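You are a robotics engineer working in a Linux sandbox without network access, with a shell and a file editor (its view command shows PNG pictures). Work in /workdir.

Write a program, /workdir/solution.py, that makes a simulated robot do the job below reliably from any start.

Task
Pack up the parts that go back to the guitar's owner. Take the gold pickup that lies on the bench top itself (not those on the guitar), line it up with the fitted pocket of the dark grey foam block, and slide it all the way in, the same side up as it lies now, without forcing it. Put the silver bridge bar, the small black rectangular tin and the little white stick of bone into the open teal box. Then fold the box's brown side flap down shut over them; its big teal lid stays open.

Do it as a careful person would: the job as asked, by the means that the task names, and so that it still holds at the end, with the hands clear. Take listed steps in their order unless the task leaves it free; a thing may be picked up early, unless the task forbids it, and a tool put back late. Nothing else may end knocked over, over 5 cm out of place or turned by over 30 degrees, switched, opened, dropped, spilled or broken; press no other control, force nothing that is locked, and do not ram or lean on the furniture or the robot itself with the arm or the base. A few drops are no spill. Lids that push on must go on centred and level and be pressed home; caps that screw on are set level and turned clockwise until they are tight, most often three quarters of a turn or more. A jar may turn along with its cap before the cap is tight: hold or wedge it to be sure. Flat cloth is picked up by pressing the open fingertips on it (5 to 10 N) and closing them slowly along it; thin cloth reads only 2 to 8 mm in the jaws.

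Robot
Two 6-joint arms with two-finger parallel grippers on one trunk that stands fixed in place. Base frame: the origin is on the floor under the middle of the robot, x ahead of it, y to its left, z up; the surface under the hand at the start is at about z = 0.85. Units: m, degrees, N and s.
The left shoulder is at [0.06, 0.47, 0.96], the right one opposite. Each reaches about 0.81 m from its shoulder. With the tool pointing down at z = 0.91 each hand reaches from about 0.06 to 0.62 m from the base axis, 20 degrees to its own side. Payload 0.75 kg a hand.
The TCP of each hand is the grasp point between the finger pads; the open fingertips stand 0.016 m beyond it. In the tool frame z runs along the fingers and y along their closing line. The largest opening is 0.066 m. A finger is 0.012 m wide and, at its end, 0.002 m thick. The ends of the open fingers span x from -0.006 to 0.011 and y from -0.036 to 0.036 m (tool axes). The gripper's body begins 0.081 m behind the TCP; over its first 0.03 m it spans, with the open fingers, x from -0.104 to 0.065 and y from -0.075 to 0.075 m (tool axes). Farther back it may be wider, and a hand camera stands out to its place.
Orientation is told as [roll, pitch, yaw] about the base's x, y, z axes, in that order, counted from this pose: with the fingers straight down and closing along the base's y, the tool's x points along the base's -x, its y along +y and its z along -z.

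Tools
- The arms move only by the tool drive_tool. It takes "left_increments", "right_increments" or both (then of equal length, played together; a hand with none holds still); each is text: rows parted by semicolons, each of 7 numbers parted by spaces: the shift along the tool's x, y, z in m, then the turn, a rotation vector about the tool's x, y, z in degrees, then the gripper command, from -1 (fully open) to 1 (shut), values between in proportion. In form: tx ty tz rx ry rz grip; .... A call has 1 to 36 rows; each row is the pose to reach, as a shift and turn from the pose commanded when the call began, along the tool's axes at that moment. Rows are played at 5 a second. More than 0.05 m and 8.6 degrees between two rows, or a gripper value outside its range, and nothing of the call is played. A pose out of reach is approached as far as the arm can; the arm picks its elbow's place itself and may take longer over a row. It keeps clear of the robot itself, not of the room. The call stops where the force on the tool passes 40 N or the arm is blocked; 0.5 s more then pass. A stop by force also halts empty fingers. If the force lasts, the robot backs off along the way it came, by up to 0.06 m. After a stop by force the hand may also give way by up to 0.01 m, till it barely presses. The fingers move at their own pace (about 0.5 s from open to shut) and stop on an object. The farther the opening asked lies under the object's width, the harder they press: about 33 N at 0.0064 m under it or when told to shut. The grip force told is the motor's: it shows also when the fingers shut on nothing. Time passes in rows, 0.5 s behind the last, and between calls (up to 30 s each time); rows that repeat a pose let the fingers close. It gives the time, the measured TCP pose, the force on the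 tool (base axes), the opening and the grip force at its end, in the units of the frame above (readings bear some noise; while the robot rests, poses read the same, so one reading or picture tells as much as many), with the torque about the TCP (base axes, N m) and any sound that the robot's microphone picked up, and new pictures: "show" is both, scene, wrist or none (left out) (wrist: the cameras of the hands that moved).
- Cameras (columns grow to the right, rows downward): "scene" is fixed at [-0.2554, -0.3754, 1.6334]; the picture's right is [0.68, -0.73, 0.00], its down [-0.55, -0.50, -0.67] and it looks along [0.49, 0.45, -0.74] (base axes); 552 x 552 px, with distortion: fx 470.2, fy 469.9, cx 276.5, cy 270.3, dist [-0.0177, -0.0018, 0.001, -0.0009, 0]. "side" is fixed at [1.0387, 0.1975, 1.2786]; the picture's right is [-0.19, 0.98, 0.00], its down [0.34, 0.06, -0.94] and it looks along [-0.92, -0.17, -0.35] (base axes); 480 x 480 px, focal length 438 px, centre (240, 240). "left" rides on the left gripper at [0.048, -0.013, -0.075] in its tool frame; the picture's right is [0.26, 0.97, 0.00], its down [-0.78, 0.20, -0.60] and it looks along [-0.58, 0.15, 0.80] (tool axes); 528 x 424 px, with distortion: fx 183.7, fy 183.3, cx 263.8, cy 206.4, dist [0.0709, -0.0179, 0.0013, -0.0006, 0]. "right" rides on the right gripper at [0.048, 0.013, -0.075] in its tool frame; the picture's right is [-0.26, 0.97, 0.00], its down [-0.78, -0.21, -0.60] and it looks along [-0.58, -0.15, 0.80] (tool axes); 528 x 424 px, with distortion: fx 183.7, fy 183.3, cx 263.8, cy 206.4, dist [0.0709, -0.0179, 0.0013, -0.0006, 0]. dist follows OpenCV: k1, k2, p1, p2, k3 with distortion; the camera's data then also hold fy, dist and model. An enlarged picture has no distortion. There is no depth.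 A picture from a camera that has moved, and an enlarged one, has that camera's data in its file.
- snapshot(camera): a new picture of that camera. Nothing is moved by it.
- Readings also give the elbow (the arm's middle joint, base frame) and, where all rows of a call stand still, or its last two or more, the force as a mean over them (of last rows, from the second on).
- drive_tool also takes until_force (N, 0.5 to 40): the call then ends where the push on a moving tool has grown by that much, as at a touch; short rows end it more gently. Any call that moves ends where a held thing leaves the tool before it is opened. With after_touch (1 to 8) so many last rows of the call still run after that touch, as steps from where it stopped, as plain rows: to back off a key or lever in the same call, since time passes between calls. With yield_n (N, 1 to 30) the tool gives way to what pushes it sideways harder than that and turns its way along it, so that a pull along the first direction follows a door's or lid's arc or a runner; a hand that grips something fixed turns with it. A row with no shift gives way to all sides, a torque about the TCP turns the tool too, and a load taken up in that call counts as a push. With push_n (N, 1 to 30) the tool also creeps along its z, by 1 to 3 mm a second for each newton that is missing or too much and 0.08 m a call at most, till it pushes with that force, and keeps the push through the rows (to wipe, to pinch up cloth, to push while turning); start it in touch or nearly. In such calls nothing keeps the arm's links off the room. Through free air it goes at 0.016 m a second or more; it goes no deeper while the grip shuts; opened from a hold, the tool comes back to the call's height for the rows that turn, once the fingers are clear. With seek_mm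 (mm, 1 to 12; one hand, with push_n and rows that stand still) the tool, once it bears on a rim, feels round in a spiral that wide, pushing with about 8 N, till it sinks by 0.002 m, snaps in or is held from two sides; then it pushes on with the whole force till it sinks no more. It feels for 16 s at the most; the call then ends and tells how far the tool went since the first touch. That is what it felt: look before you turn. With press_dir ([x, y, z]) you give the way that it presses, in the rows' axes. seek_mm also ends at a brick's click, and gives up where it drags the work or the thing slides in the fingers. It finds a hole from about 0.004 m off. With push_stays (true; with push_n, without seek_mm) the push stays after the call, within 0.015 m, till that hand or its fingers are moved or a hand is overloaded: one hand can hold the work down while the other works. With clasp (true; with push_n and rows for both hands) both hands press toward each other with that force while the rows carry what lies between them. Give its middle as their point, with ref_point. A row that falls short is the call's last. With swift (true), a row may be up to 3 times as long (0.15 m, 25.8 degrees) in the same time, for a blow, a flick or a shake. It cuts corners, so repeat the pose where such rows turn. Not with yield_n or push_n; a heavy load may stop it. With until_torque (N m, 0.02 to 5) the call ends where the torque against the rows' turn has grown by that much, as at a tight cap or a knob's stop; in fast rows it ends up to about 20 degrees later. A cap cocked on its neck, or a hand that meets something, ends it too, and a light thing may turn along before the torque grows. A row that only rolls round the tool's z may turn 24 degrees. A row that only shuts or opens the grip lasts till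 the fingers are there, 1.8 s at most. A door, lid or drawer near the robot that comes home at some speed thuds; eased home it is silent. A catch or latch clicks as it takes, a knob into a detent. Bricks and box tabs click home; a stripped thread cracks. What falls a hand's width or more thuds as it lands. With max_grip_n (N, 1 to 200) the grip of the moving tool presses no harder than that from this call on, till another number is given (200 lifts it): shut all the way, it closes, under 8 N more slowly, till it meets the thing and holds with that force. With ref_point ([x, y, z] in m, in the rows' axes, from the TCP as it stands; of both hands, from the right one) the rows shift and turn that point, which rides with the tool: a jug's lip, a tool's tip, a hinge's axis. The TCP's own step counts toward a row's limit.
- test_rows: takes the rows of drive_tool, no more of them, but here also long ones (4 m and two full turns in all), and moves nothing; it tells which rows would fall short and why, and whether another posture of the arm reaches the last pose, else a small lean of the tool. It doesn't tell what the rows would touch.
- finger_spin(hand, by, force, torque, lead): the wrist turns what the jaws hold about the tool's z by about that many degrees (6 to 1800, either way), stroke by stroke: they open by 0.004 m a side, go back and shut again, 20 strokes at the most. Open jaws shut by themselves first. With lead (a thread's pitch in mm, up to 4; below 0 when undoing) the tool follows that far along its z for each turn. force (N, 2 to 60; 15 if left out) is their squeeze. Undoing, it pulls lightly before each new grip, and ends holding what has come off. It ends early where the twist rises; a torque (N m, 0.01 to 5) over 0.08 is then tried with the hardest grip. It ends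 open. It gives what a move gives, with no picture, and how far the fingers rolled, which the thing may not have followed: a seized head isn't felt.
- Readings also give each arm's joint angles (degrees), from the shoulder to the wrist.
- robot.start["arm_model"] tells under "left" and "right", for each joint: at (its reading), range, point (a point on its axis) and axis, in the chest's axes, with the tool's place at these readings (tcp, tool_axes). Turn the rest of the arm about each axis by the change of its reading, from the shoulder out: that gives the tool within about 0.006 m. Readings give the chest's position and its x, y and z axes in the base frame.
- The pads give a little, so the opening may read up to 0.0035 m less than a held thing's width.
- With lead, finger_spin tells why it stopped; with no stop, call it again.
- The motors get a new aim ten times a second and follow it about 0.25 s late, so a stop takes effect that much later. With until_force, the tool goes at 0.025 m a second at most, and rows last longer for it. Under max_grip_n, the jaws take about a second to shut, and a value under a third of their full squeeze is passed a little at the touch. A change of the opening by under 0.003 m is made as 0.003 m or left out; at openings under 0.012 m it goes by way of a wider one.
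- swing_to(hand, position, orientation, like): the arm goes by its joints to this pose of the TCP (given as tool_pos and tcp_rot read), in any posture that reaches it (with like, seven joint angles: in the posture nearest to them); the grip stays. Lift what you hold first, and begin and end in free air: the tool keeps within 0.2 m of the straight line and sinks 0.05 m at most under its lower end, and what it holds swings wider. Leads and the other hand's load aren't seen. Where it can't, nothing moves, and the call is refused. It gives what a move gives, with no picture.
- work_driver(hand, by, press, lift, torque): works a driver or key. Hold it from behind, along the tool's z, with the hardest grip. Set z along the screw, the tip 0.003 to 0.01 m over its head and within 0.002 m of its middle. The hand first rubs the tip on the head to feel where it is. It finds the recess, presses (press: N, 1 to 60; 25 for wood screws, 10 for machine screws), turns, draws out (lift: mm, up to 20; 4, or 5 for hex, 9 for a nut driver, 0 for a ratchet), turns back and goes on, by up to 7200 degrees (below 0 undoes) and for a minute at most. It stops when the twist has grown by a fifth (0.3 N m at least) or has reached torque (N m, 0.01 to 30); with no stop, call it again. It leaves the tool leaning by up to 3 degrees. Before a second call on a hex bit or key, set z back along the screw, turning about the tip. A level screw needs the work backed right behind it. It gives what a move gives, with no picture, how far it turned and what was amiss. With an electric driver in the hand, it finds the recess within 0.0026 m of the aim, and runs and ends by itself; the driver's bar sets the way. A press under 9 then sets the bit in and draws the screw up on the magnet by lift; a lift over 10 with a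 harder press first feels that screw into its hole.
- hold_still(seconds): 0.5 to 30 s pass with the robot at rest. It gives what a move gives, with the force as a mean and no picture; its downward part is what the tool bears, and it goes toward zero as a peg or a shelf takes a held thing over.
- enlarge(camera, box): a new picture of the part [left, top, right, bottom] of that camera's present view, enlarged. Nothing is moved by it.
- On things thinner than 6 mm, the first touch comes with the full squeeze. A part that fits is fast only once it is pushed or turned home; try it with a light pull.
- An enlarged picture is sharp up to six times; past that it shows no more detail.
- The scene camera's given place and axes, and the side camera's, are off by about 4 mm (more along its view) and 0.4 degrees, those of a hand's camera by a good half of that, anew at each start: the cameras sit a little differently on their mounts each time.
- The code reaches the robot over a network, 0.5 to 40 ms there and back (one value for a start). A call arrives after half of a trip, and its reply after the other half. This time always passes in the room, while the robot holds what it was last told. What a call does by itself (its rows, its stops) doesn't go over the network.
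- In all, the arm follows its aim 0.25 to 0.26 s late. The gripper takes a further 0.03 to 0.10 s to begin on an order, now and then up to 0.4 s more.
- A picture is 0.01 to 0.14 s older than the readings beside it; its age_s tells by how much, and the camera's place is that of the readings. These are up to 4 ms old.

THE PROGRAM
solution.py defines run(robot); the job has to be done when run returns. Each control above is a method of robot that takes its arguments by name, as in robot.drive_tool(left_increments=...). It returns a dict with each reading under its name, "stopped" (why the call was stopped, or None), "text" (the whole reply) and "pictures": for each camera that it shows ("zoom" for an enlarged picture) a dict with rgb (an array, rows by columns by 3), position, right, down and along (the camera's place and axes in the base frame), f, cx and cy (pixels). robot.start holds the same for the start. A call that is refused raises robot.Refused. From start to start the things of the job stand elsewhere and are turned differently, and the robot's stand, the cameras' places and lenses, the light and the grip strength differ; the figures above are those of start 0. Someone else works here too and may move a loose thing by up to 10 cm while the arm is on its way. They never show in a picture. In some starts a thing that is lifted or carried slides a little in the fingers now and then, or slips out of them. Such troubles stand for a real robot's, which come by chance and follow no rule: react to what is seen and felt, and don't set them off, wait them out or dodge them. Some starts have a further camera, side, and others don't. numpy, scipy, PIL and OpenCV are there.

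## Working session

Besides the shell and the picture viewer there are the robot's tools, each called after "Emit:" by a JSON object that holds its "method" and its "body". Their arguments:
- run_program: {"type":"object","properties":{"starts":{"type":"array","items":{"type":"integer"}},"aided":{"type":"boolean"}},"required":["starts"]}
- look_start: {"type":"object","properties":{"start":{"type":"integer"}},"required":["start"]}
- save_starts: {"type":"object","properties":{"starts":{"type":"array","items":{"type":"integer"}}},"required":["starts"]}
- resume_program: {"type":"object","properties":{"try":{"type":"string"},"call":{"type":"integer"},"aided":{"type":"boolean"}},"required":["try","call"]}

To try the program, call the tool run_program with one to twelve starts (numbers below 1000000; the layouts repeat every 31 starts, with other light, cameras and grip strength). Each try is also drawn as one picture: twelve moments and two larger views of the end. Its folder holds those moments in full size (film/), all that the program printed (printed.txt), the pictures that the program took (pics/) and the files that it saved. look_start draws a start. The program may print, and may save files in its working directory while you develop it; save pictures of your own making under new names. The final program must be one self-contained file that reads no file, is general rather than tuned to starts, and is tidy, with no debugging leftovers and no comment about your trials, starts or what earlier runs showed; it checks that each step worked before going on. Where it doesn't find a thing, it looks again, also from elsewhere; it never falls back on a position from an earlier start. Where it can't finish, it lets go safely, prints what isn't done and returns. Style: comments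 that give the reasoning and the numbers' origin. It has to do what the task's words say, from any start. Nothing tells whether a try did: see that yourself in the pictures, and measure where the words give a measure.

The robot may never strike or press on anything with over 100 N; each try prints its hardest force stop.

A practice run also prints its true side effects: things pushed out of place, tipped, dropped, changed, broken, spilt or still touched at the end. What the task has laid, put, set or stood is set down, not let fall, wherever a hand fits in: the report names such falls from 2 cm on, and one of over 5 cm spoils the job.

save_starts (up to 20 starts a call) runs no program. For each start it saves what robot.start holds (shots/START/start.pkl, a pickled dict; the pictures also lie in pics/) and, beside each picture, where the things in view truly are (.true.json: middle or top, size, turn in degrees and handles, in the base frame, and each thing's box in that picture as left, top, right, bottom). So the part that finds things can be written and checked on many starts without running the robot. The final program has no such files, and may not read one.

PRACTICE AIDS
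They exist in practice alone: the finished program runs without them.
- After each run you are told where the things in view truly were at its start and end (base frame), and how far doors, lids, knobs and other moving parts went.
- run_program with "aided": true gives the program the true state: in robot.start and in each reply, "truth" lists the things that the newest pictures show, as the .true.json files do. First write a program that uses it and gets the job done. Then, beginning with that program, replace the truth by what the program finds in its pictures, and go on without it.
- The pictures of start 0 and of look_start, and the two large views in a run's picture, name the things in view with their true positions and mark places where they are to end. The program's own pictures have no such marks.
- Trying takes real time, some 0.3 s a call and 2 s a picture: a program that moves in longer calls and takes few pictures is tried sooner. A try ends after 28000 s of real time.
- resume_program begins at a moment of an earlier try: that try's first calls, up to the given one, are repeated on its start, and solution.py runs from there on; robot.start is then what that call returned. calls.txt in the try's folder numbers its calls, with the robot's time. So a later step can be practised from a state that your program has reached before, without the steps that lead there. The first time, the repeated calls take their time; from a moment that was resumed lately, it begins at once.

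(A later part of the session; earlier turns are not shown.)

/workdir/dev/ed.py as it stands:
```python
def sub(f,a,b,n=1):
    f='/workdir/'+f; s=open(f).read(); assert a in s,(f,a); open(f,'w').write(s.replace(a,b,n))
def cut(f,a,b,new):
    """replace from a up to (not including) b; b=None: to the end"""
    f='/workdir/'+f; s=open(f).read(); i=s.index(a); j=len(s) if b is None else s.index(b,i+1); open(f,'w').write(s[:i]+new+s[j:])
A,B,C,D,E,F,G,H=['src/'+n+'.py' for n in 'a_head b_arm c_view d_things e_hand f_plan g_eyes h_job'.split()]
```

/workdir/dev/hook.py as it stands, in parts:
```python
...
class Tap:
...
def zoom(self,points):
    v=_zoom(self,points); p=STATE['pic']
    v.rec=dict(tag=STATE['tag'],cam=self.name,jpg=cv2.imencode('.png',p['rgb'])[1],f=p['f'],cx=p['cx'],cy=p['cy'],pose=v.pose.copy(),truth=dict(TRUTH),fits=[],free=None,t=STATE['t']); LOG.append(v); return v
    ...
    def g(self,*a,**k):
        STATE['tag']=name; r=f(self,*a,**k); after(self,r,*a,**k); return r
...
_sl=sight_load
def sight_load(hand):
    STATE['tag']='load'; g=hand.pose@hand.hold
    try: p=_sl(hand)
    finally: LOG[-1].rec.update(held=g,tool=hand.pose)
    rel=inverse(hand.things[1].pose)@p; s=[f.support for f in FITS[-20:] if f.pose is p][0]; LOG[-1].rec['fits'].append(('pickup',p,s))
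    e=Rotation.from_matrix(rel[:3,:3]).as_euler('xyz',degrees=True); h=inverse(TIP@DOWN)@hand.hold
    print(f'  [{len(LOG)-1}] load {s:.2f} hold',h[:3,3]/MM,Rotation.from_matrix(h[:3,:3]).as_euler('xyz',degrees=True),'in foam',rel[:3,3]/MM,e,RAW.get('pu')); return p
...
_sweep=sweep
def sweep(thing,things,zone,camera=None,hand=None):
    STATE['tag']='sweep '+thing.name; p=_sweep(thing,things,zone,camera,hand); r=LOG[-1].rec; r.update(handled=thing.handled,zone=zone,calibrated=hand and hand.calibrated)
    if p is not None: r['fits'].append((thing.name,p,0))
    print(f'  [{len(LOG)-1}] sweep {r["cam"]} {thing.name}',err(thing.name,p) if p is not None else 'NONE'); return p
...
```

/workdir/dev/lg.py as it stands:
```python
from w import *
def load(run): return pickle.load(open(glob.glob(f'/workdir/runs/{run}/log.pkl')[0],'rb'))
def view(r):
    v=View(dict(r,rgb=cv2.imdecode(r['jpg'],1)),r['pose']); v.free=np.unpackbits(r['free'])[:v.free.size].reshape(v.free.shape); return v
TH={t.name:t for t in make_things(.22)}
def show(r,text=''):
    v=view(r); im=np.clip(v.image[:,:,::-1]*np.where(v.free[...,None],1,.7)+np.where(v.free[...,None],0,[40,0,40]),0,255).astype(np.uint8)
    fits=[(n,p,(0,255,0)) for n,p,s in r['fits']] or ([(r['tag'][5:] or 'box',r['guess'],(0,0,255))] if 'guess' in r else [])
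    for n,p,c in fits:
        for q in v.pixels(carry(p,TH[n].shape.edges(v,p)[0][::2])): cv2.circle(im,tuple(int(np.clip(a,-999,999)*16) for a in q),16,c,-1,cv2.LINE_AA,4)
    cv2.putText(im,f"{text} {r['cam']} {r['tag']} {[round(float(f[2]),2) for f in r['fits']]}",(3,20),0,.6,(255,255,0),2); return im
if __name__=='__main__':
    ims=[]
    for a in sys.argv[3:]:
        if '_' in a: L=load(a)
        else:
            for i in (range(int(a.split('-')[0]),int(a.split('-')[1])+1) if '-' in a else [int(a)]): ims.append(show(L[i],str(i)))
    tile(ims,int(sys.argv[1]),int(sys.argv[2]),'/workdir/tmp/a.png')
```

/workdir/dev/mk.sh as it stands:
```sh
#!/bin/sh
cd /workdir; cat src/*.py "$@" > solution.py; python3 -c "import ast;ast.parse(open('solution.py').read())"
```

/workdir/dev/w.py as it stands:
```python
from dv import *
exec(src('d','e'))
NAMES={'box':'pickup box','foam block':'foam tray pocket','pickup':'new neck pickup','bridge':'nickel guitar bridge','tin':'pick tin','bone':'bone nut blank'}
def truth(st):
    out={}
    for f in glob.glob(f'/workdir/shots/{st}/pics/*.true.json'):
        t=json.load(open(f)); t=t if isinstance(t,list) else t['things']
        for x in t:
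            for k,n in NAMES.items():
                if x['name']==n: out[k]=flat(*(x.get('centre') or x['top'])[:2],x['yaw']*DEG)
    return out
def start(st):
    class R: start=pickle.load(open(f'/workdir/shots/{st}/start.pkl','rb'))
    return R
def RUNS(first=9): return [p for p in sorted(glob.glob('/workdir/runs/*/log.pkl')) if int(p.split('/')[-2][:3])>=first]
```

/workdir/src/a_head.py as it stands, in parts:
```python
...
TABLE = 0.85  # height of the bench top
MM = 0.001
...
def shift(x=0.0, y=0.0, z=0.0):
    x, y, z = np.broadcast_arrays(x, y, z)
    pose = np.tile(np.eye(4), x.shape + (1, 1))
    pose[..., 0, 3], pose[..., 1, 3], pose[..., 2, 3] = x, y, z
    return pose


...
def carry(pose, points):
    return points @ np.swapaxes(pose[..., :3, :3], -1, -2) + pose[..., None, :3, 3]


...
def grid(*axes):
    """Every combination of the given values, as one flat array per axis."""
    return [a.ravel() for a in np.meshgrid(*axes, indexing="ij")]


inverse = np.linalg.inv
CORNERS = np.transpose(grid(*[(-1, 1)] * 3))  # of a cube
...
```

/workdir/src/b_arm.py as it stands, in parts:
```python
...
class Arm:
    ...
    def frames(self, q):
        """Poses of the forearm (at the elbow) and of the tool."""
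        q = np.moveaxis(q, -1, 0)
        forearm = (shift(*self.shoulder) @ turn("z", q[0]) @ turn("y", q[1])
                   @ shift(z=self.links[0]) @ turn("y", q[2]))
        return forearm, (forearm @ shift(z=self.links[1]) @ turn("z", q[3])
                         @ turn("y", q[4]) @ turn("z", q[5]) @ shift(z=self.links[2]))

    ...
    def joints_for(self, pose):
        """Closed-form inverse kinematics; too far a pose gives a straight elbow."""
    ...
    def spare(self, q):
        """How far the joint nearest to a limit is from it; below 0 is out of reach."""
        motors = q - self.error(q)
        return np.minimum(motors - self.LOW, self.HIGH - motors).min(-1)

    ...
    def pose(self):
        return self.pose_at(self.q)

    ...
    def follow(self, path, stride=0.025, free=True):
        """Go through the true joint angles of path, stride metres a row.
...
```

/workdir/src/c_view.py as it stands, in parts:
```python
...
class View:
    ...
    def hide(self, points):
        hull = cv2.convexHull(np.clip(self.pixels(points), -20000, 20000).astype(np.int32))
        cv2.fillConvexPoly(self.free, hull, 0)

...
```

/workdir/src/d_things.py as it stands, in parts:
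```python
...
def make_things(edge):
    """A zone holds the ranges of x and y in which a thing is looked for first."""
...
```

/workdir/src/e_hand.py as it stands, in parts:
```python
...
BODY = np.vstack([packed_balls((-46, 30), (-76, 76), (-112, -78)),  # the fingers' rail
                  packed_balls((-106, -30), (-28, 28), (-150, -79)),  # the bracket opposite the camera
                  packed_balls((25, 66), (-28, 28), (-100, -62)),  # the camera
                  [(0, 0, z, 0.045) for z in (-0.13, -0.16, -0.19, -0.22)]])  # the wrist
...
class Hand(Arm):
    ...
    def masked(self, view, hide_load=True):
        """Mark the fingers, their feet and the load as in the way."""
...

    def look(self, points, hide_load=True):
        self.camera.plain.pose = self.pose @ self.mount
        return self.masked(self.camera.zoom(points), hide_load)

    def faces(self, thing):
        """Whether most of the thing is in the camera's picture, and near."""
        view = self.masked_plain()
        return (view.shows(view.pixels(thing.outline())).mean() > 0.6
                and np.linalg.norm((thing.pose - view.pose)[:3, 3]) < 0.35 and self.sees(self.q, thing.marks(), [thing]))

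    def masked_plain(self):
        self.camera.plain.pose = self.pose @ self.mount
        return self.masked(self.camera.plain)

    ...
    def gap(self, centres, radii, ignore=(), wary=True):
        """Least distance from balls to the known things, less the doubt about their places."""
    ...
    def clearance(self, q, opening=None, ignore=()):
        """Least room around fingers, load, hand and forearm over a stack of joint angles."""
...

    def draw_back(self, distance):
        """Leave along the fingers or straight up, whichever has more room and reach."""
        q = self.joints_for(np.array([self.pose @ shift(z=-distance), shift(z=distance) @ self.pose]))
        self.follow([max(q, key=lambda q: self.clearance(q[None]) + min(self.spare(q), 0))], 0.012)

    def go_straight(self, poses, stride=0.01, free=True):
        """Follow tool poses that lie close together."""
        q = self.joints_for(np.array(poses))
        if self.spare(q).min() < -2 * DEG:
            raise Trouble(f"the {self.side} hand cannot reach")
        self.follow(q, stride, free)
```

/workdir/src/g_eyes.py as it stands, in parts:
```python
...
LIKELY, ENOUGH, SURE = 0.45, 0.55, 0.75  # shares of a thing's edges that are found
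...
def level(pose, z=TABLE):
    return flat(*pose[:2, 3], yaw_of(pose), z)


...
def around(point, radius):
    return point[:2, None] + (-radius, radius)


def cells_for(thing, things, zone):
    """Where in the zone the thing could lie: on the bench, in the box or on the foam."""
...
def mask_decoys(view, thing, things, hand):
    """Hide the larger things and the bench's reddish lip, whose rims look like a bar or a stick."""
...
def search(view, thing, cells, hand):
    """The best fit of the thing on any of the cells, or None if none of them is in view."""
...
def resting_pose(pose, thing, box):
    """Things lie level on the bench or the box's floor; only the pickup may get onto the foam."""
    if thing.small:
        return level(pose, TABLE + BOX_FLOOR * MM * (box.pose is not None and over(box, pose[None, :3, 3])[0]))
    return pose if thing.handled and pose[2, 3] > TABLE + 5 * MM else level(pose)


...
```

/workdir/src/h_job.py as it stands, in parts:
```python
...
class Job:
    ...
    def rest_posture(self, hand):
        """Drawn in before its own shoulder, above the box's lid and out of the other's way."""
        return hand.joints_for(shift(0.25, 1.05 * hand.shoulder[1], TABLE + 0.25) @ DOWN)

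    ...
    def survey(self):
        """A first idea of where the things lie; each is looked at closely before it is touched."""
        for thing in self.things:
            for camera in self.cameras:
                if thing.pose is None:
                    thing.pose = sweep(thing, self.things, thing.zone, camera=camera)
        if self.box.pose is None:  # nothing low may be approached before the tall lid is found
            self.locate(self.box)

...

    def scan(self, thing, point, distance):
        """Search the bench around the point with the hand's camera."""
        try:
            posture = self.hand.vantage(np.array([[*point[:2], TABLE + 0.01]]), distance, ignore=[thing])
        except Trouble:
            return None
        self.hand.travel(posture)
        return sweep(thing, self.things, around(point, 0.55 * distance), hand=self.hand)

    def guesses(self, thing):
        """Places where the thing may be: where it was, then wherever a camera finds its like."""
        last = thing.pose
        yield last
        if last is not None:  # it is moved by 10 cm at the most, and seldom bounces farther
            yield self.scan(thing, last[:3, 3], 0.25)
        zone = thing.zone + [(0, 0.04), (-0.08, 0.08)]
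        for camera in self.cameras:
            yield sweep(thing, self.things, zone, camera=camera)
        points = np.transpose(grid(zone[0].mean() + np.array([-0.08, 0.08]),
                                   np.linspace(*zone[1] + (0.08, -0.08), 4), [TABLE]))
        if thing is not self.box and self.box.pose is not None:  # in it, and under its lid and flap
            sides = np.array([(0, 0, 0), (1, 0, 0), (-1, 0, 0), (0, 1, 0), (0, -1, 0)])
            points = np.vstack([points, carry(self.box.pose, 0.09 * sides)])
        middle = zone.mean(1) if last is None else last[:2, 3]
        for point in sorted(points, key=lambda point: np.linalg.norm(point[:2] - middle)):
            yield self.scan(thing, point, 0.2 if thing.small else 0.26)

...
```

```bash
cd /workdir && sed -n '/== prepare \[.bone/,/== pack \[.bridge/p' runs/013_start0/printed.txt | cut -c1-130; sed -n '/== pack \[.bridge/,/== pack \[.bone/p' runs/013_start5/printed.txt | cut -c1-130 | head -60; rm -f tmp/a.png; python3 dev/lg.py 3 400 013_start0 37-42
```

```text
== prepare ['bone'] t 140.2 cpu 27
  [38] t144 r spot bone NONE
  [39] t144 r spot bone NONE
  [40] t147 r spot bone NONE
  [41] sweep right bone NONE
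  [42] sweep scene bone err [-169.9 -303.3    0. ] yaw 1.5
  [43] t158 r spot bone NONE
  [44] sweep side bone err [4.6 3.6 0. ] yaw -3.6
  [45] t165 r spot bone 0.92 d[-10.9  -8.2  -0.4] err [-6.2 -4.6 -0.4] yaw -0.8
  calib [-0.1 -0.   0.  -1.8  2.6  0.3 -0.1  0.6] worst 0.0
  [46] t169 r spot bone 0.99 d[-0.1  1.5 -1.8] err [-6.6 -2.8 -1.8] yaw -0.4
  calib [-0.1 -0.   0.  -1.8  2.6  0.3 -0.1  0.6] worst 0.7
  [47] t175 r spot bone 0.94 d[ 0.6 -1.1 -2.5] err [-5.5 -5.2 -2.5] yaw -0.7
  calib [-0.1 -0.   0.  -1.8  2.6  0.4 -0.2  0.6] worst 0.7
== pack ['bridge'] t 174.6 cpu 39
== pack ['bridge'] t 144.0 cpu 29
  [42] t148 r spot bridge 0.98 d[-1.6 -0.6  1.8] err [ 3.1 -1.   1.8] yaw 1.6
  [43] t152 r spot bridge 0.92 d[1.1 0.1 1.2] err [ 4.2 -0.9  1.2] yaw 1.3
  [44] t154 r spot bridge 0.86 d[-0.3 -0.9  1. ] err [ 3.9 -1.8  1. ] yaw 1.4
  touch miss [ 0.4 -0.5  0.5] F [3.3, -1.0, 8.3]
  grip 10.9
   STOPPED stopped in row 6 (right hand): the held thing left the tool; the commanded pose is now the measured one
Trouble: the right arm was stopped (stopped in row 6 (right hand): the held thing left the tool; the commanded pose is now the mea
  grip 0.0
   truth moved bridge [  4. -13.] yaw -4 [0.85, 0.864] 0
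  [45] t166 r spot bridge 0.91 d[2.8 1.3 1.7] err [ 4.1 -1.5  1.7] yaw 0.5
  [46] t170 r spot bridge 0.94 d[-0.2  0.3  1.2] err [ 3.9 -1.2  1.2] yaw 0.4
  [47] t172 r spot bridge 0.91 d[0.1 0.1 1.6] err [ 4.  -1.1  1.6] yaw 0.5
  touch miss [ 0.2 -0.  -0.1] F [3.4, 0.7, 7.2]
  grip 10.9
   truth moved bridge [-16. 186.] yaw 67 [0.919, 0.946] 11
  [48] t183 r spot box 0.63 d[1.4 0.6 0.7] err [ 4.8 -1.6  0.7] yaw 1.4
  touch miss [ 0.1 -0.2 -0.2] F [1.7, 2.6, 6.3]
  [49] t194 r spot bridge 0.90 d[-1.5  2.3 -0.2] err [2.5 2.1 2.8] yaw 1.1
== pack ['tin'] t 193.8 cpu 32
  [50] t200 r spot tin 0.97 d[-0.9 -0.3  0.9] err [ 3.5 -1.3  0.9] yaw 1.2
  [51] t204 r spot tin 1.00 d[ 0.2 -0.2  0.2] err [ 3.7 -1.5  0.2] yaw 1.1
  [52] t206 r spot tin 1.00 d[-0.5 -0.2  0.2] err [ 3.3 -1.7  0.2] yaw 1.1
  touch miss [-0.  -0.6 -0.6] F [4.3, 1.6, 6.1]
  grip 29.9
   truth moved tin [-52. 108.] yaw 35 [0.918, 0.934] 15
   truth pick tin lid 2.1
  [53] t218 r spot box 0.84 d[-3.6 -0.6  0.9] err [ 1.2 -2.3  0.9] yaw 2.0
  touch miss [-0.1  0.2 -1.1] F [1.9, 4.6, 6.7]
   truth moved tin [-4. -3.] yaw 0 [0.853, 0.861] 0
  [54] t227 r spot tin 1.00 d[ 1.  -0.1 -2.4] err [4.  0.4 0.6] yaw 1.7
== pack ['bone'] t 227.2 cpu 33
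== pack ['bridge'] t 257.0 cpu 35
  [60] t259 r spot bridge 0.96 d[ 1.  -2.2  3. ] err [ 3.6 -0.1  6. ] yaw 0.9
== pack ['tin'] t 258.8 cpu 36
  [61] t259 r spot tin 1.00 d[ 1.7 -0.8 -3.3] err [ 5.6 -0.4 -0.3] yaw 1.7
== pack ['bone'] t 258.8 cpu 36
```

View /workdir/tmp/a.png

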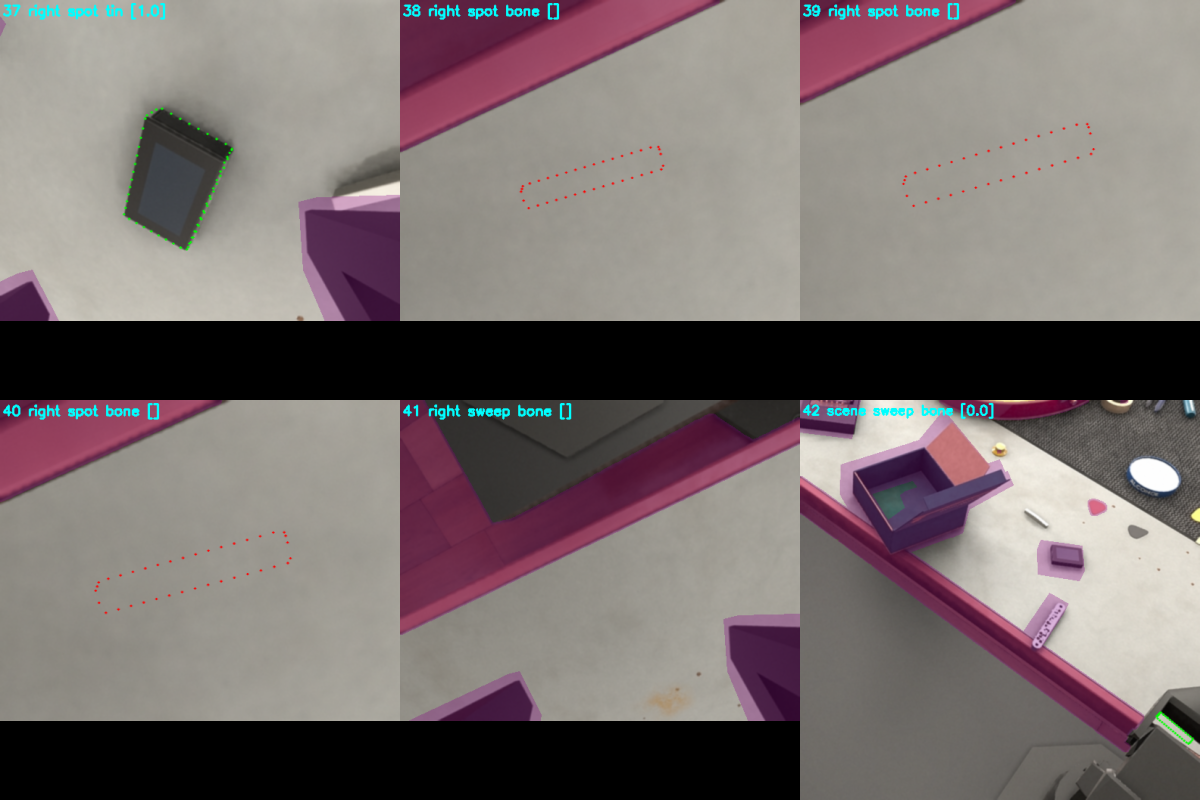

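```bash
cd /workdir && grep -h "truth pick tin lid" runs/*/printed.txt | sort | uniq -c; grep -l "truth box lid" runs/0{09,10,11,12,13}*/printed.txt; grep -h -o "'pick tin lid': [-0-9.]*" runs/*/printed.txt | sort | uniq -c; sed -n 1,30p dev/g1.py; ls runs/013_start1 runs/013_start1/film; sed -n 55,75p runs/013_start1/calls.txt | cut -c1-150
```

```text
      1    truth pick tin lid 2.1
runs/013_start1/printed.txt
     18 'pick tin lid': -0.0
      1 'pick tin lid': 0.1
      1 'pick tin lid': 0.2
      1 'pick tin lid': 0.4
      1 'pick tin lid': 1.3
from w import *
import time
exec(src('f','g','h'))
def ang(R):
    return f'{np.arccos(-R[2,2])/DEG:.0f}'
for st in map(int,sys.argv[1:]) if sys.argv[1:] else range(31):
    t0=time.process_time(); R=start(st); T=truth(st); th=make_things(.22); L,Rt=[Hand(R,s,th) for s in('left','right')]
    for t in th: t.pose=T[t.name]
    box,foam,pu,*parts=th; out=f'{st}: '
    def own(h):
        h.calibrated=True
        for t in th: t.seen_by=h
    def go(h,pose):
        q=h.joints_for(pose); r=h.route(q); z=h.pose_at(np.array(r))[:,2,3].max(); h.motors=q; return f'^{(z-TABLE)/MM:.0f}' if len(r)>1 else ''
    try:
        own(L)
        def onward(hold):
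            try: return plan_seating(L,foam,hold)[1]
            except Trouble: return np.inf
        g,w=plan_grasp(L,pu,onward); L.width=w; L.motors=L.joints_for(pu.pose@g@shift(z=-LIFT)); L.load,L.hold=pu,inverse(g); pu.pose=None; way,c=plan_seating(L,foam,L.hold)
        out+=f'PU {ang(g)} seat c{c:.2f}{go(L,foam.pose@way[0]@g)} | '; L.load=None; pu.pose=foam.pose
    except Trouble as e: out+=f'!!{e} | '
    own(Rt); Rt.motors=Rt.vantage(box.marks(),.18,ignore=[box])
    for p in parts:
        try:
            g,w=plan_grasp(Rt,p); Rt.width=w+FINGER_ROOM; out+=f't{ang(g)}'; go(Rt,p.pose@g@shift(z=-.075)); Rt.width=w
            Rt.motors=Rt.joints_for(p.pose@g@shift(z=-LIFT)); p.pose=None; Rt.load,Rt.hold=p,inverse(g); path=plan_placing(Rt,box); out+=go(Rt,box.pose@path[0]); P=path[-1]@Rt.hold
            out+=f' ->({P[0,3]/MM:.0f},{P[1,3]/MM:.0f},{yaw_of(P)/DEG:.0f}) l{np.arccos(min(P[2,2],1))/DEG:.0f} gap{Rt.clearance(Rt.joints_for(box.pose@path),w+RELEASE)/MM:.0f} | '; p.pose=box.pose@P
        except Trouble as e: out+=f'!!{e} | '
        Rt.load=None
runs/013_start1:
calls.txt
film
film.png
log.pkl
moves.pkl
pics
printed.txt
solution.py

runs/013_start1/film:
00_0s.png
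01_20s.png
02_44s.png
03_68s.png
04_86s.png
05_107s.png
06_130s.png
07_156s.png
08_192s.png
09_225s.png
10_266s.png
11_307s.png
55 97.8 s drive_tool
56 99.7 s drive_tool
57 103.0 s drive_tool
58 103.1 s enlarge
59 103.2 s enlarge
60 107.2 s drive_tool
61 108.3 s drive_tool
62 113.1 s drive_tool
63 113.1 s enlarge
64 116.6 s drive_tool
65 116.6 s enlarge
66 122.8 s drive_tool
67 122.8 s enlarge
68 126.1 s drive_tool
69 126.2 s enlarge
70 129.9 s drive_tool
71 129.9 s enlarge
72 133.5 s drive_tool
73 133.5 s enlarge
74 137.5 s drive_tool
75 140.2 s drive_tool
```

```bash
cd /workdir && cat dev/w.py | head -30; cat > dev/cl.py <<'E'
# clearance (by the model, with true places) at the end of each logged move
from w import *
import pickle
run,side,t0,t1=sys.argv[1],sys.argv[2],float(sys.argv[3]),float(sys.argv[4]); st=int(run.split('start')[1])
R=start(st); th=make_things(.22); h=Hand(R,side,th); h.calibrated=True
L=pickle.load(open(f'/workdir/runs/{run}/log.pkl','rb')); M=pickle.load(open(f'/workdir/runs/{run}/moves.pkl','rb'))
for m in M:
    if m['side']!=side or not t0<=m['t']<=t1: continue
    r=[r for r in L if r['cam']==side and 'offset' in r and r['t']<=m['t']][-1]; h.offset=r['offset']; h.motors=m['motors']
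    b=[f[1] for r in L if r['cam']==side and r['t']<=m['t'] for f in r['fits'] if f[0]=='box'][-1]
    th[0].pose=level(b); th[0].seen_by=h; h.width=.045
    fo,tool=h.frames(h.q); c=carry(tool,BODY[:,:3]); g=[h.gap(c[i][None],BODY[i,3],wary=False) for i in range(len(c))]; i=np.argmin(g)
    print(f't{m["t"]:.1f} rows {len(m["commands"])} z{(h.pose[2,3]-TABLE)/MM:.0f} gap {g[i]/MM:.0f} ball',(BODY[i,:3]/MM).round(),'in box',(carry(inverse(b),c[i][None])[0]/MM).round(),'F',m['F'])
E
python3 dev/cl.py 013_start1 left 75 108; python3 - <<'E'
import cv2
a=[cv2.imread(f'/workdir/runs/013_start1/film/{n}.png') for n in('04_86s','05_107s')]; print(a[0].shape); cv2.imwrite('/workdir/tmp/a.png',cv2.hconcat(a))
E
```

```text
from dv import *
exec(src('d','e'))
NAMES={'box':'pickup box','foam block':'foam tray pocket','pickup':'new neck pickup','bridge':'nickel guitar bridge','tin':'pick tin','bone':'bone nut blank'}
def truth(st):
    out={}
    for f in glob.glob(f'/workdir/shots/{st}/pics/*.true.json'):
        t=json.load(open(f)); t=t if isinstance(t,list) else t['things']
        for x in t:
            for k,n in NAMES.items():
                if x['name']==n: out[k]=flat(*(x.get('centre') or x['top'])[:2],x['yaw']*DEG)
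    return out
def start(st):
    class R: start=pickle.load(open(f'/workdir/shots/{st}/start.pkl','rb'))
    return R
def RUNS(first=9): return [p for p in sorted(glob.glob('/workdir/runs/*/log.pkl')) if int(p.split('/')[-2][:3])>=first]
(400, 640, 3)Traceback (most recent call last):
  File "/workdir/dev/cl.py", line 11, in <module>
    th[0].pose=level(b); th[0].seen_by=h; h.width=.045
               ^^^^^
NameError: name 'level' is not defined. Did you mean: 'eval'?
```

View /workdir/tmp/a.png

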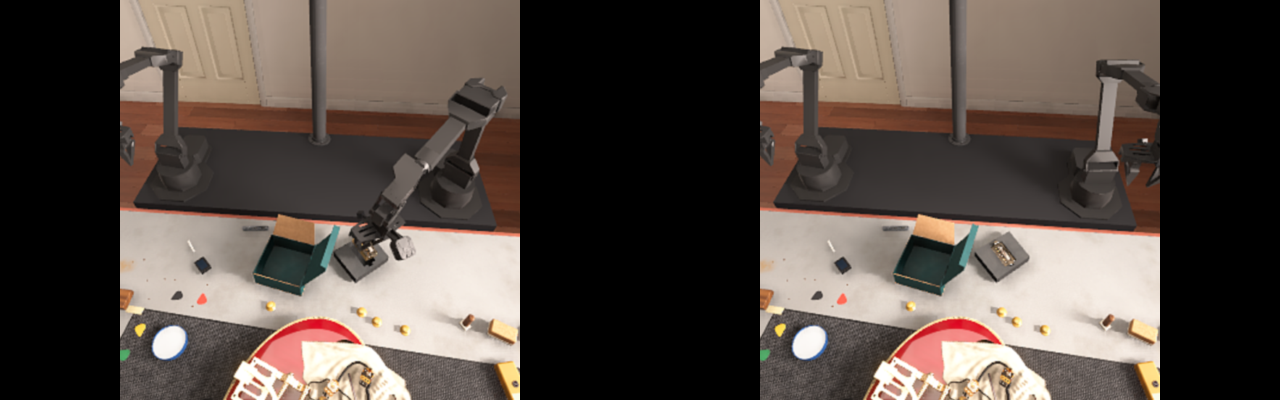

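```bash
cd /workdir && sed -i "s/^import pickle/import pickle; exec(src('f','g'))/" dev/cl.py && python3 dev/cl.py 013_start1 left 60 108; python3 - <<'E'
import re
print([l[:110] for l in open('/workdir/runs/013_start1/printed.txt') if ' l spot box' in l])
E
```

```text
t63.1 rows 12 z136 gap 142 ball [  20.  -66. -102.] in box [-117.  278.  206.] F [2.8, -0.5, 7.3]
t68.0 rows 21 z132 gap 252 ball [-96. -18. -89.] in box [-121.  386.  238.] F [3.3, 0.1, 2.3]
t69.4 rows 2 z132 gap 253 ball [-96. -18. -89.] in box [-121.  386.  238.] F [6.0, 0.7, 2.5]
t71.7 rows 9 z101 gap 203 ball [-96.  18. -89.] in box [-195.  307.  189.] F [13.1, -2.8, 2.7]
t74.0 rows 8 z48 gap 202 ball [ -96.   18. -123.] in box [-197.  304.  169.] F [1.6, -1.2, 7.4]
t75.4 rows 4 z35 gap 201 ball [ -96.   18. -140.] in box [-195.  305.  173.] F [1.7, -1.4, 7.8]
t76.9 rows 5 z21 gap 201 ball [ -96.   18. -140.] in box [-195.  305.  159.] F [0.1, -0.7, 5.8]
t78.5 rows 2 z20 gap 201 ball [ -96.   18. -140.] in box [-195.  305.  159.] F [-3.0, 0.2, 7.3]
t80.3 rows 6 z59 gap 201 ball [ -96.   18. -123.] in box [-194.  306.  180.] F [-0.5, -0.5, -12.8]
t83.3 rows 12 z71 gap 104 ball [-36. -66. -88.] in box [-119.  238.  165.] F [-11.3, 8.2, -3.6]
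t86.2 rows 12 z74 gap 14 ball [ 20. -66. -88.] in box [-68. 160. 174.] F [-11.4, 10.0, -4.6]
t88.2 rows 6 z58 gap 14 ball [  20.  -66. -102.] in box [-69. 159. 171.] F [1.7, -0.5, 5.0]
t89.7 rows 4 z49 gap 17 ball [  20.  -66. -102.] in box [-68. 160. 163.] F [-0.1, -1.8, 5.4]
t90.8 rows 3 z49 gap 17 ball [  20.  -66. -102.] in box [-66. 159. 162.] F [-11.4, 10.2, -1.5]
t93.2 rows 9 z42 gap 9 ball [  20.  -66. -102.] in box [-59. 141. 145.] F [-11.9, 12.4, -3.2]
t94.4 rows 3 z41 gap 8 ball [  20.  -66. -102.] in box [-58. 139. 143.] F [-0.7, 1.8, 3.7]
t95.7 rows 4 z39 gap 10 ball [  20.  -66. -102.] in box [-59. 141. 141.] F [-0.6, 0.0, 7.7]
t97.8 rows 2 z40 gap 11 ball [  20.  -66. -102.] in box [-60. 141. 142.] F [7.6, -7.1, 14.1]
t99.7 rows 7 z88 gap -5 ball [ 20. -66. -88.] in box [-59. 141. 176.] F [-1.6, 0.4, -9.6]
t103.0 rows 14 z171 gap 61 ball [-96. -18. -89.] in box [-31. 125. 261.] F [-0.2, 1.6, -9.0]
t107.2 rows 17 z251 gap 351 ball [-36. -66. -88.] in box [-214.  425.  338.] F [10.2, -0.5, 6.6]
['  [12] t47 l spot box 0.67 d[5.  9.5 0.4] err [11.7 14.1  0.4] yaw 0.8\n', '  [13] t52 l spot box 0.67 d[-1.8 -0.6 -1.3] err [ 8.2 11.9 -1.3] yaw 0.1\n']
```

```bash
cd /workdir/dev && python3 - <<'E'
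from ed import *
cut(E,'    def draw_back(self','    def go_straight(self','''    def draw_back(self, distance):
        """Leave along the fingers or straight up, whichever is freer; stop short under an overhang."""
        ways, choices = np.linspace(0.3, 1, 5) * distance, []
        for q in self.joints_for(np.array([self.pose @ shift(z=-ways), shift(z=ways) @ self.pose])):
            for k, way in enumerate(ways):
                room = min(8 * MM, self.clearance(q[k:k + 1]), self.clearance(q[:k + 1], ignore=self.things))
                choices.append((room + 0.05 * way + min(self.spare(q[k]), 0), q[k]))
        self.follow([max(choices, key=lambda choice: choice[0])[1]], 0.012)

''')
cut(E,'    def look(self','    def faces(self','''    def look(self, points, hide_load=True):
        self.camera.plain.pose = self.pose @ self.mount
        return self.masked(self.camera.zoom(points), hide_load)

    def hide_arm(self, view):
        """Mark the arm as in the way of a fixed camera: its bright trim can pass for the bone."""
        forearm, tool = self.frames(self.q)
        joints = np.array([self.shoulder - (0, 0, 0.12), self.shoulder, forearm[:3, 3],
                           (tool @ shift(z=-self.links[2]))[:3, 3], (tool @ shift(z=-0.06))[:3, 3]])
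        for ends in zip(joints, joints[1:]):
            view.hide(np.vstack([end + 0.035 * CORNERS for end in ends]))

''')
cut(G,'def sweep(','def sight_load','''def sweep(thing, things, zone, look, hand=None):
    """A likely pose of the thing in a stretch of the bench, or None. look(points) takes the picture."""
    frame = np.transpose(grid(*zone, (TABLE, TABLE + np.ptp(thing.shape.points[:, 2]))))
    fit = search(mask_decoys(look(frame), thing, things, hand), thing, cells_for(thing, things, zone), hand)
    return resting_pose(fit.pose, thing, things[0]) if fit and fit.support > LIKELY else None


''')
sub(H,'sweep(thing, self.things, thing.zone, camera=camera)','self.overlook(thing, thing.zone, camera)')
sub(H,'sweep(thing, self.things, zone, camera=camera)','self.overlook(thing, zone, camera)')
sub(H,'around(point, 0.55 * distance), hand=self.hand)','around(point, 0.55 * distance), self.hand.look, self.hand)')
sub(H,'''    def scan(self''','''    def overlook(self, thing, zone, camera):
        """Search the zone with a fixed camera."""
        def look(points):
            view = camera.zoom(points)
            self.left.hide_arm(view)
            self.right.hide_arm(view)
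            return view

        return sweep(thing, self.things, zone, look)

    def scan(self''')
sub('dev/hook.py','def sweep(thing,things,zone,camera=None,hand=None):','def sweep(thing,things,zone,look,hand=None):')
sub('dev/hook.py','_sweep(thing,things,zone,camera,hand)','_sweep(thing,things,zone,look,hand)')
E
cat ev.py | head -40
```

```text
# offline evaluation of spot / sweep as the program does them: python3 dev/ev.py names first-run tags
import os
from lg import *
exec(src('f','g'))
from multiprocessing import Pool
class Fake:
    def __init__(s,c,v,things): s.calibrated,s.v,s.things=c,v,things
    def look(s,p): return s.v
    zoom=look
def job(a):
    run,names,tags=a; L=pickle.load(open(run,'rb')); out=[]; edge=L[0].get('edge') or bench_edge(Camera(start(int(run.split('/')[-2][9:])%31),'scene').plain)
    for i,r in enumerate(L):
        for n in names:
            if n not in r['truth']: continue
            kind='survey' if r['tag']=='survey' else 'sweep' if r['tag']=='sweep '+n else 'spot' if r['tag']=='spot '+n else None
            if kind not in tags or kind=='survey' and (r['cam']=='left')!=(n in('pickup','foam block')): continue
            things=make_things(edge); th={t.name:t for t in things}; t=th[n]; v=view(r); fixed=r['cam'] in('scene','side'); hand=Fake(r.get('calibrated',True),v,things)
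            for o in things[:things.index(t)] + (things[3:] if kind=='spot' and t.small else ()):
                if o is t or o.name not in r['truth']: continue
                o.pose=r['truth'][o.name]
                fs=[f[1] for q in L[:i] if q['cam']==r['cam'] for f in q['fits'] if f[0]==o.name and np.linalg.norm((f[1]-o.pose)[:2,3])<.03]
                if fs: o.pose=level(fs[-1]); o.seen_by=hand
            t.handled=r.get('handled',False); tr=r['truth'][n]; t0=time.process_time()
            if kind=='spot':
                t.pose=r['guess']; zone=around(t.pose[:,3],r.get('radius',.03))
                if r.get('seen',hand.calibrated and any(q['cam']==r['cam'] and any(f[0]==n and f[2]>0 for f in q['fits']) for q in L[:i])): t.seen_by=hand
                f=spot(hand,t,r.get('radius',.03)); p=f and f.pose; s=f.support if f else 0
            else:
                zone=np.array(r['zone'] if 'zone' in r and not fixed else t.zone); zone[0]=np.clip(zone[0],*t.zone[0]); p=sweep(t,things,zone,hand,None if fixed else hand); s=0
            vis=v.shows(v.pixels(carry(tr,t.shape.points))).mean()*np.all((tr[:2,3]>zone[:,0]-.005)&(tr[:2,3]<zone[:,1]+.005))
            d=None if p is None else yaw_of(p)-yaw_of(tr)
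            res='none' if p is None else 'ok' if np.linalg.norm((p-tr)[:2,3])<.028 and (abs(np.cos(d)) if t.small or n=='pickup' else np.cos(d))>(.99 if kind=='spot' else .9) else 'false'
            out.append(dict(run=run.split('/')[-2],i=i,n=n,kind=kind,vis=vis,res=res,s=s,p=p,free=np.packbits(v.free),cpu=time.process_time()-t0,gok=kind=='spot' and np.linalg.norm((r['guess']-tr)[:2,3])<.025))
    return out
import time
if __name__=='__main__':
    names=sys.argv[1].replace('foam','foam block').split(','); tags=sys.argv[3].split(',')
    R=sum(Pool(2).map(job,[(r,names,tags) for r in RUNS(int(sys.argv[2]))],1),[]); bad=[]
    for n in names:
        for kind in tags:
```

```bash
cd /workdir && sed -i 's/p=sweep(t,things,zone,hand,None if fixed else hand)/p=sweep(t,things,zone,hand.look,None if fixed else hand)/' dev/ev.py && cat > dev/am.py <<'E'
from lg import *
exec(src('f','g','h'))
from multiprocessing import Pool
def job(run):
    st=int(run.split('/')[-2][9:]); L=pickle.load(open(run,'rb')); out=[]; ims=[]
    R=start(st%31); j=Job(R)
    for h in(j.left,j.right): h.motors=j.rest_posture(h)
    for i,r in enumerate(L[:14]):
        if r['cam'] not in('scene','side') or not r['tag'].startswith('sweep'): continue
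        n=r['tag'][6:]; t={t.name:t for t in j.things}[n]; res=[]
        for o in j.things: o.pose=r['truth'].get(o.name) if j.things.index(o)<j.things.index(t) else None
        for m in(0,1):
            v=view(r); v.free[:]=1
            if m: j.left.hide_arm(v); j.right.hide_arm(v)
            p=sweep(t,j.things,t.zone,lambda p:v); res.append('none' if p is None else 'ok' if np.linalg.norm((p-r['truth'][n])[:2,3])<.028 else 'false')
        out.append((st,i,n,r['cam'],*res))
        if st==0 and n in('bone','pickup'): im=v.image.copy(); im[v.free==0]*=(1,.5,1); cv2.imwrite(f'/workdir/tmp/m_{n}.png',im[...,::-1])
    return out
R=sum(Pool(2).map(job,RUNS(11),1),[]); print(len(R),[r for r in R if r[4:]!=('ok','ok')])
a=[cv2.resize(cv2.imread(f'/workdir/tmp/m_{n}.png'),(450,450)) for n in('bone','pickup')]; cv2.imwrite('/workdir/tmp/a.png',cv2.hconcat(a))
E
OMP_NUM_THREADS=1 python3 dev/am.py
```

```text
84 [(0, 7, 'bone', 'scene', 'false', 'none')][ WARN:0@132.073] global loadsave.cpp:1063 imwrite_ Unsupported depth image for selected encoder is fallbacked to CV_8U.
```

View /workdir/tmp/a.png

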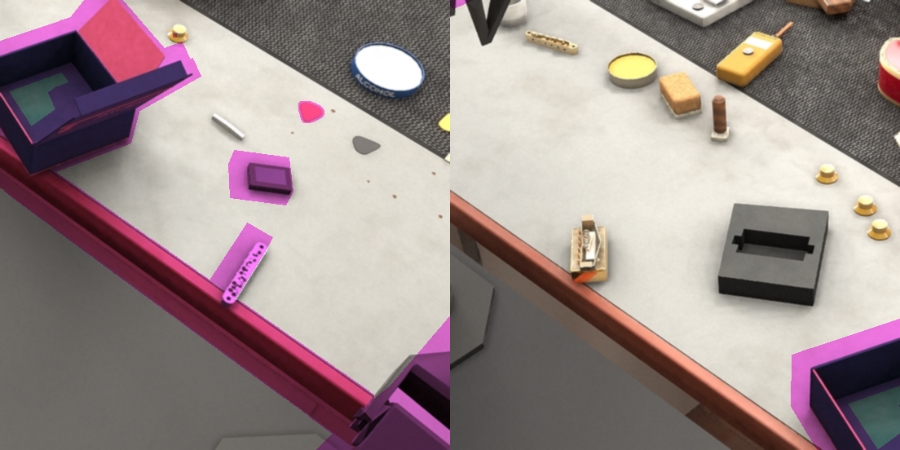

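```bash
cd /workdir && dev/mk.sh dev/hook.py && python3 -c "import solution" && cat > dev/s2.sh <<'E'
#!/bin/sh
for d in /workdir/runs/$1_*; do echo "#### $d"; grep -E "Trouble|STOPPED|FAILED|Traceback|Error|NONE|worst ([4-9]|[0-9][0-9])|truth box lid|truth pick|seated False" $d/printed.txt | grep -v "^Trouble: the .* was stopped" | cut -c1-${2:-110} | head -${3:-20}; done
E
chmod +x dev/s2.sh
```

```text
(no output)
```

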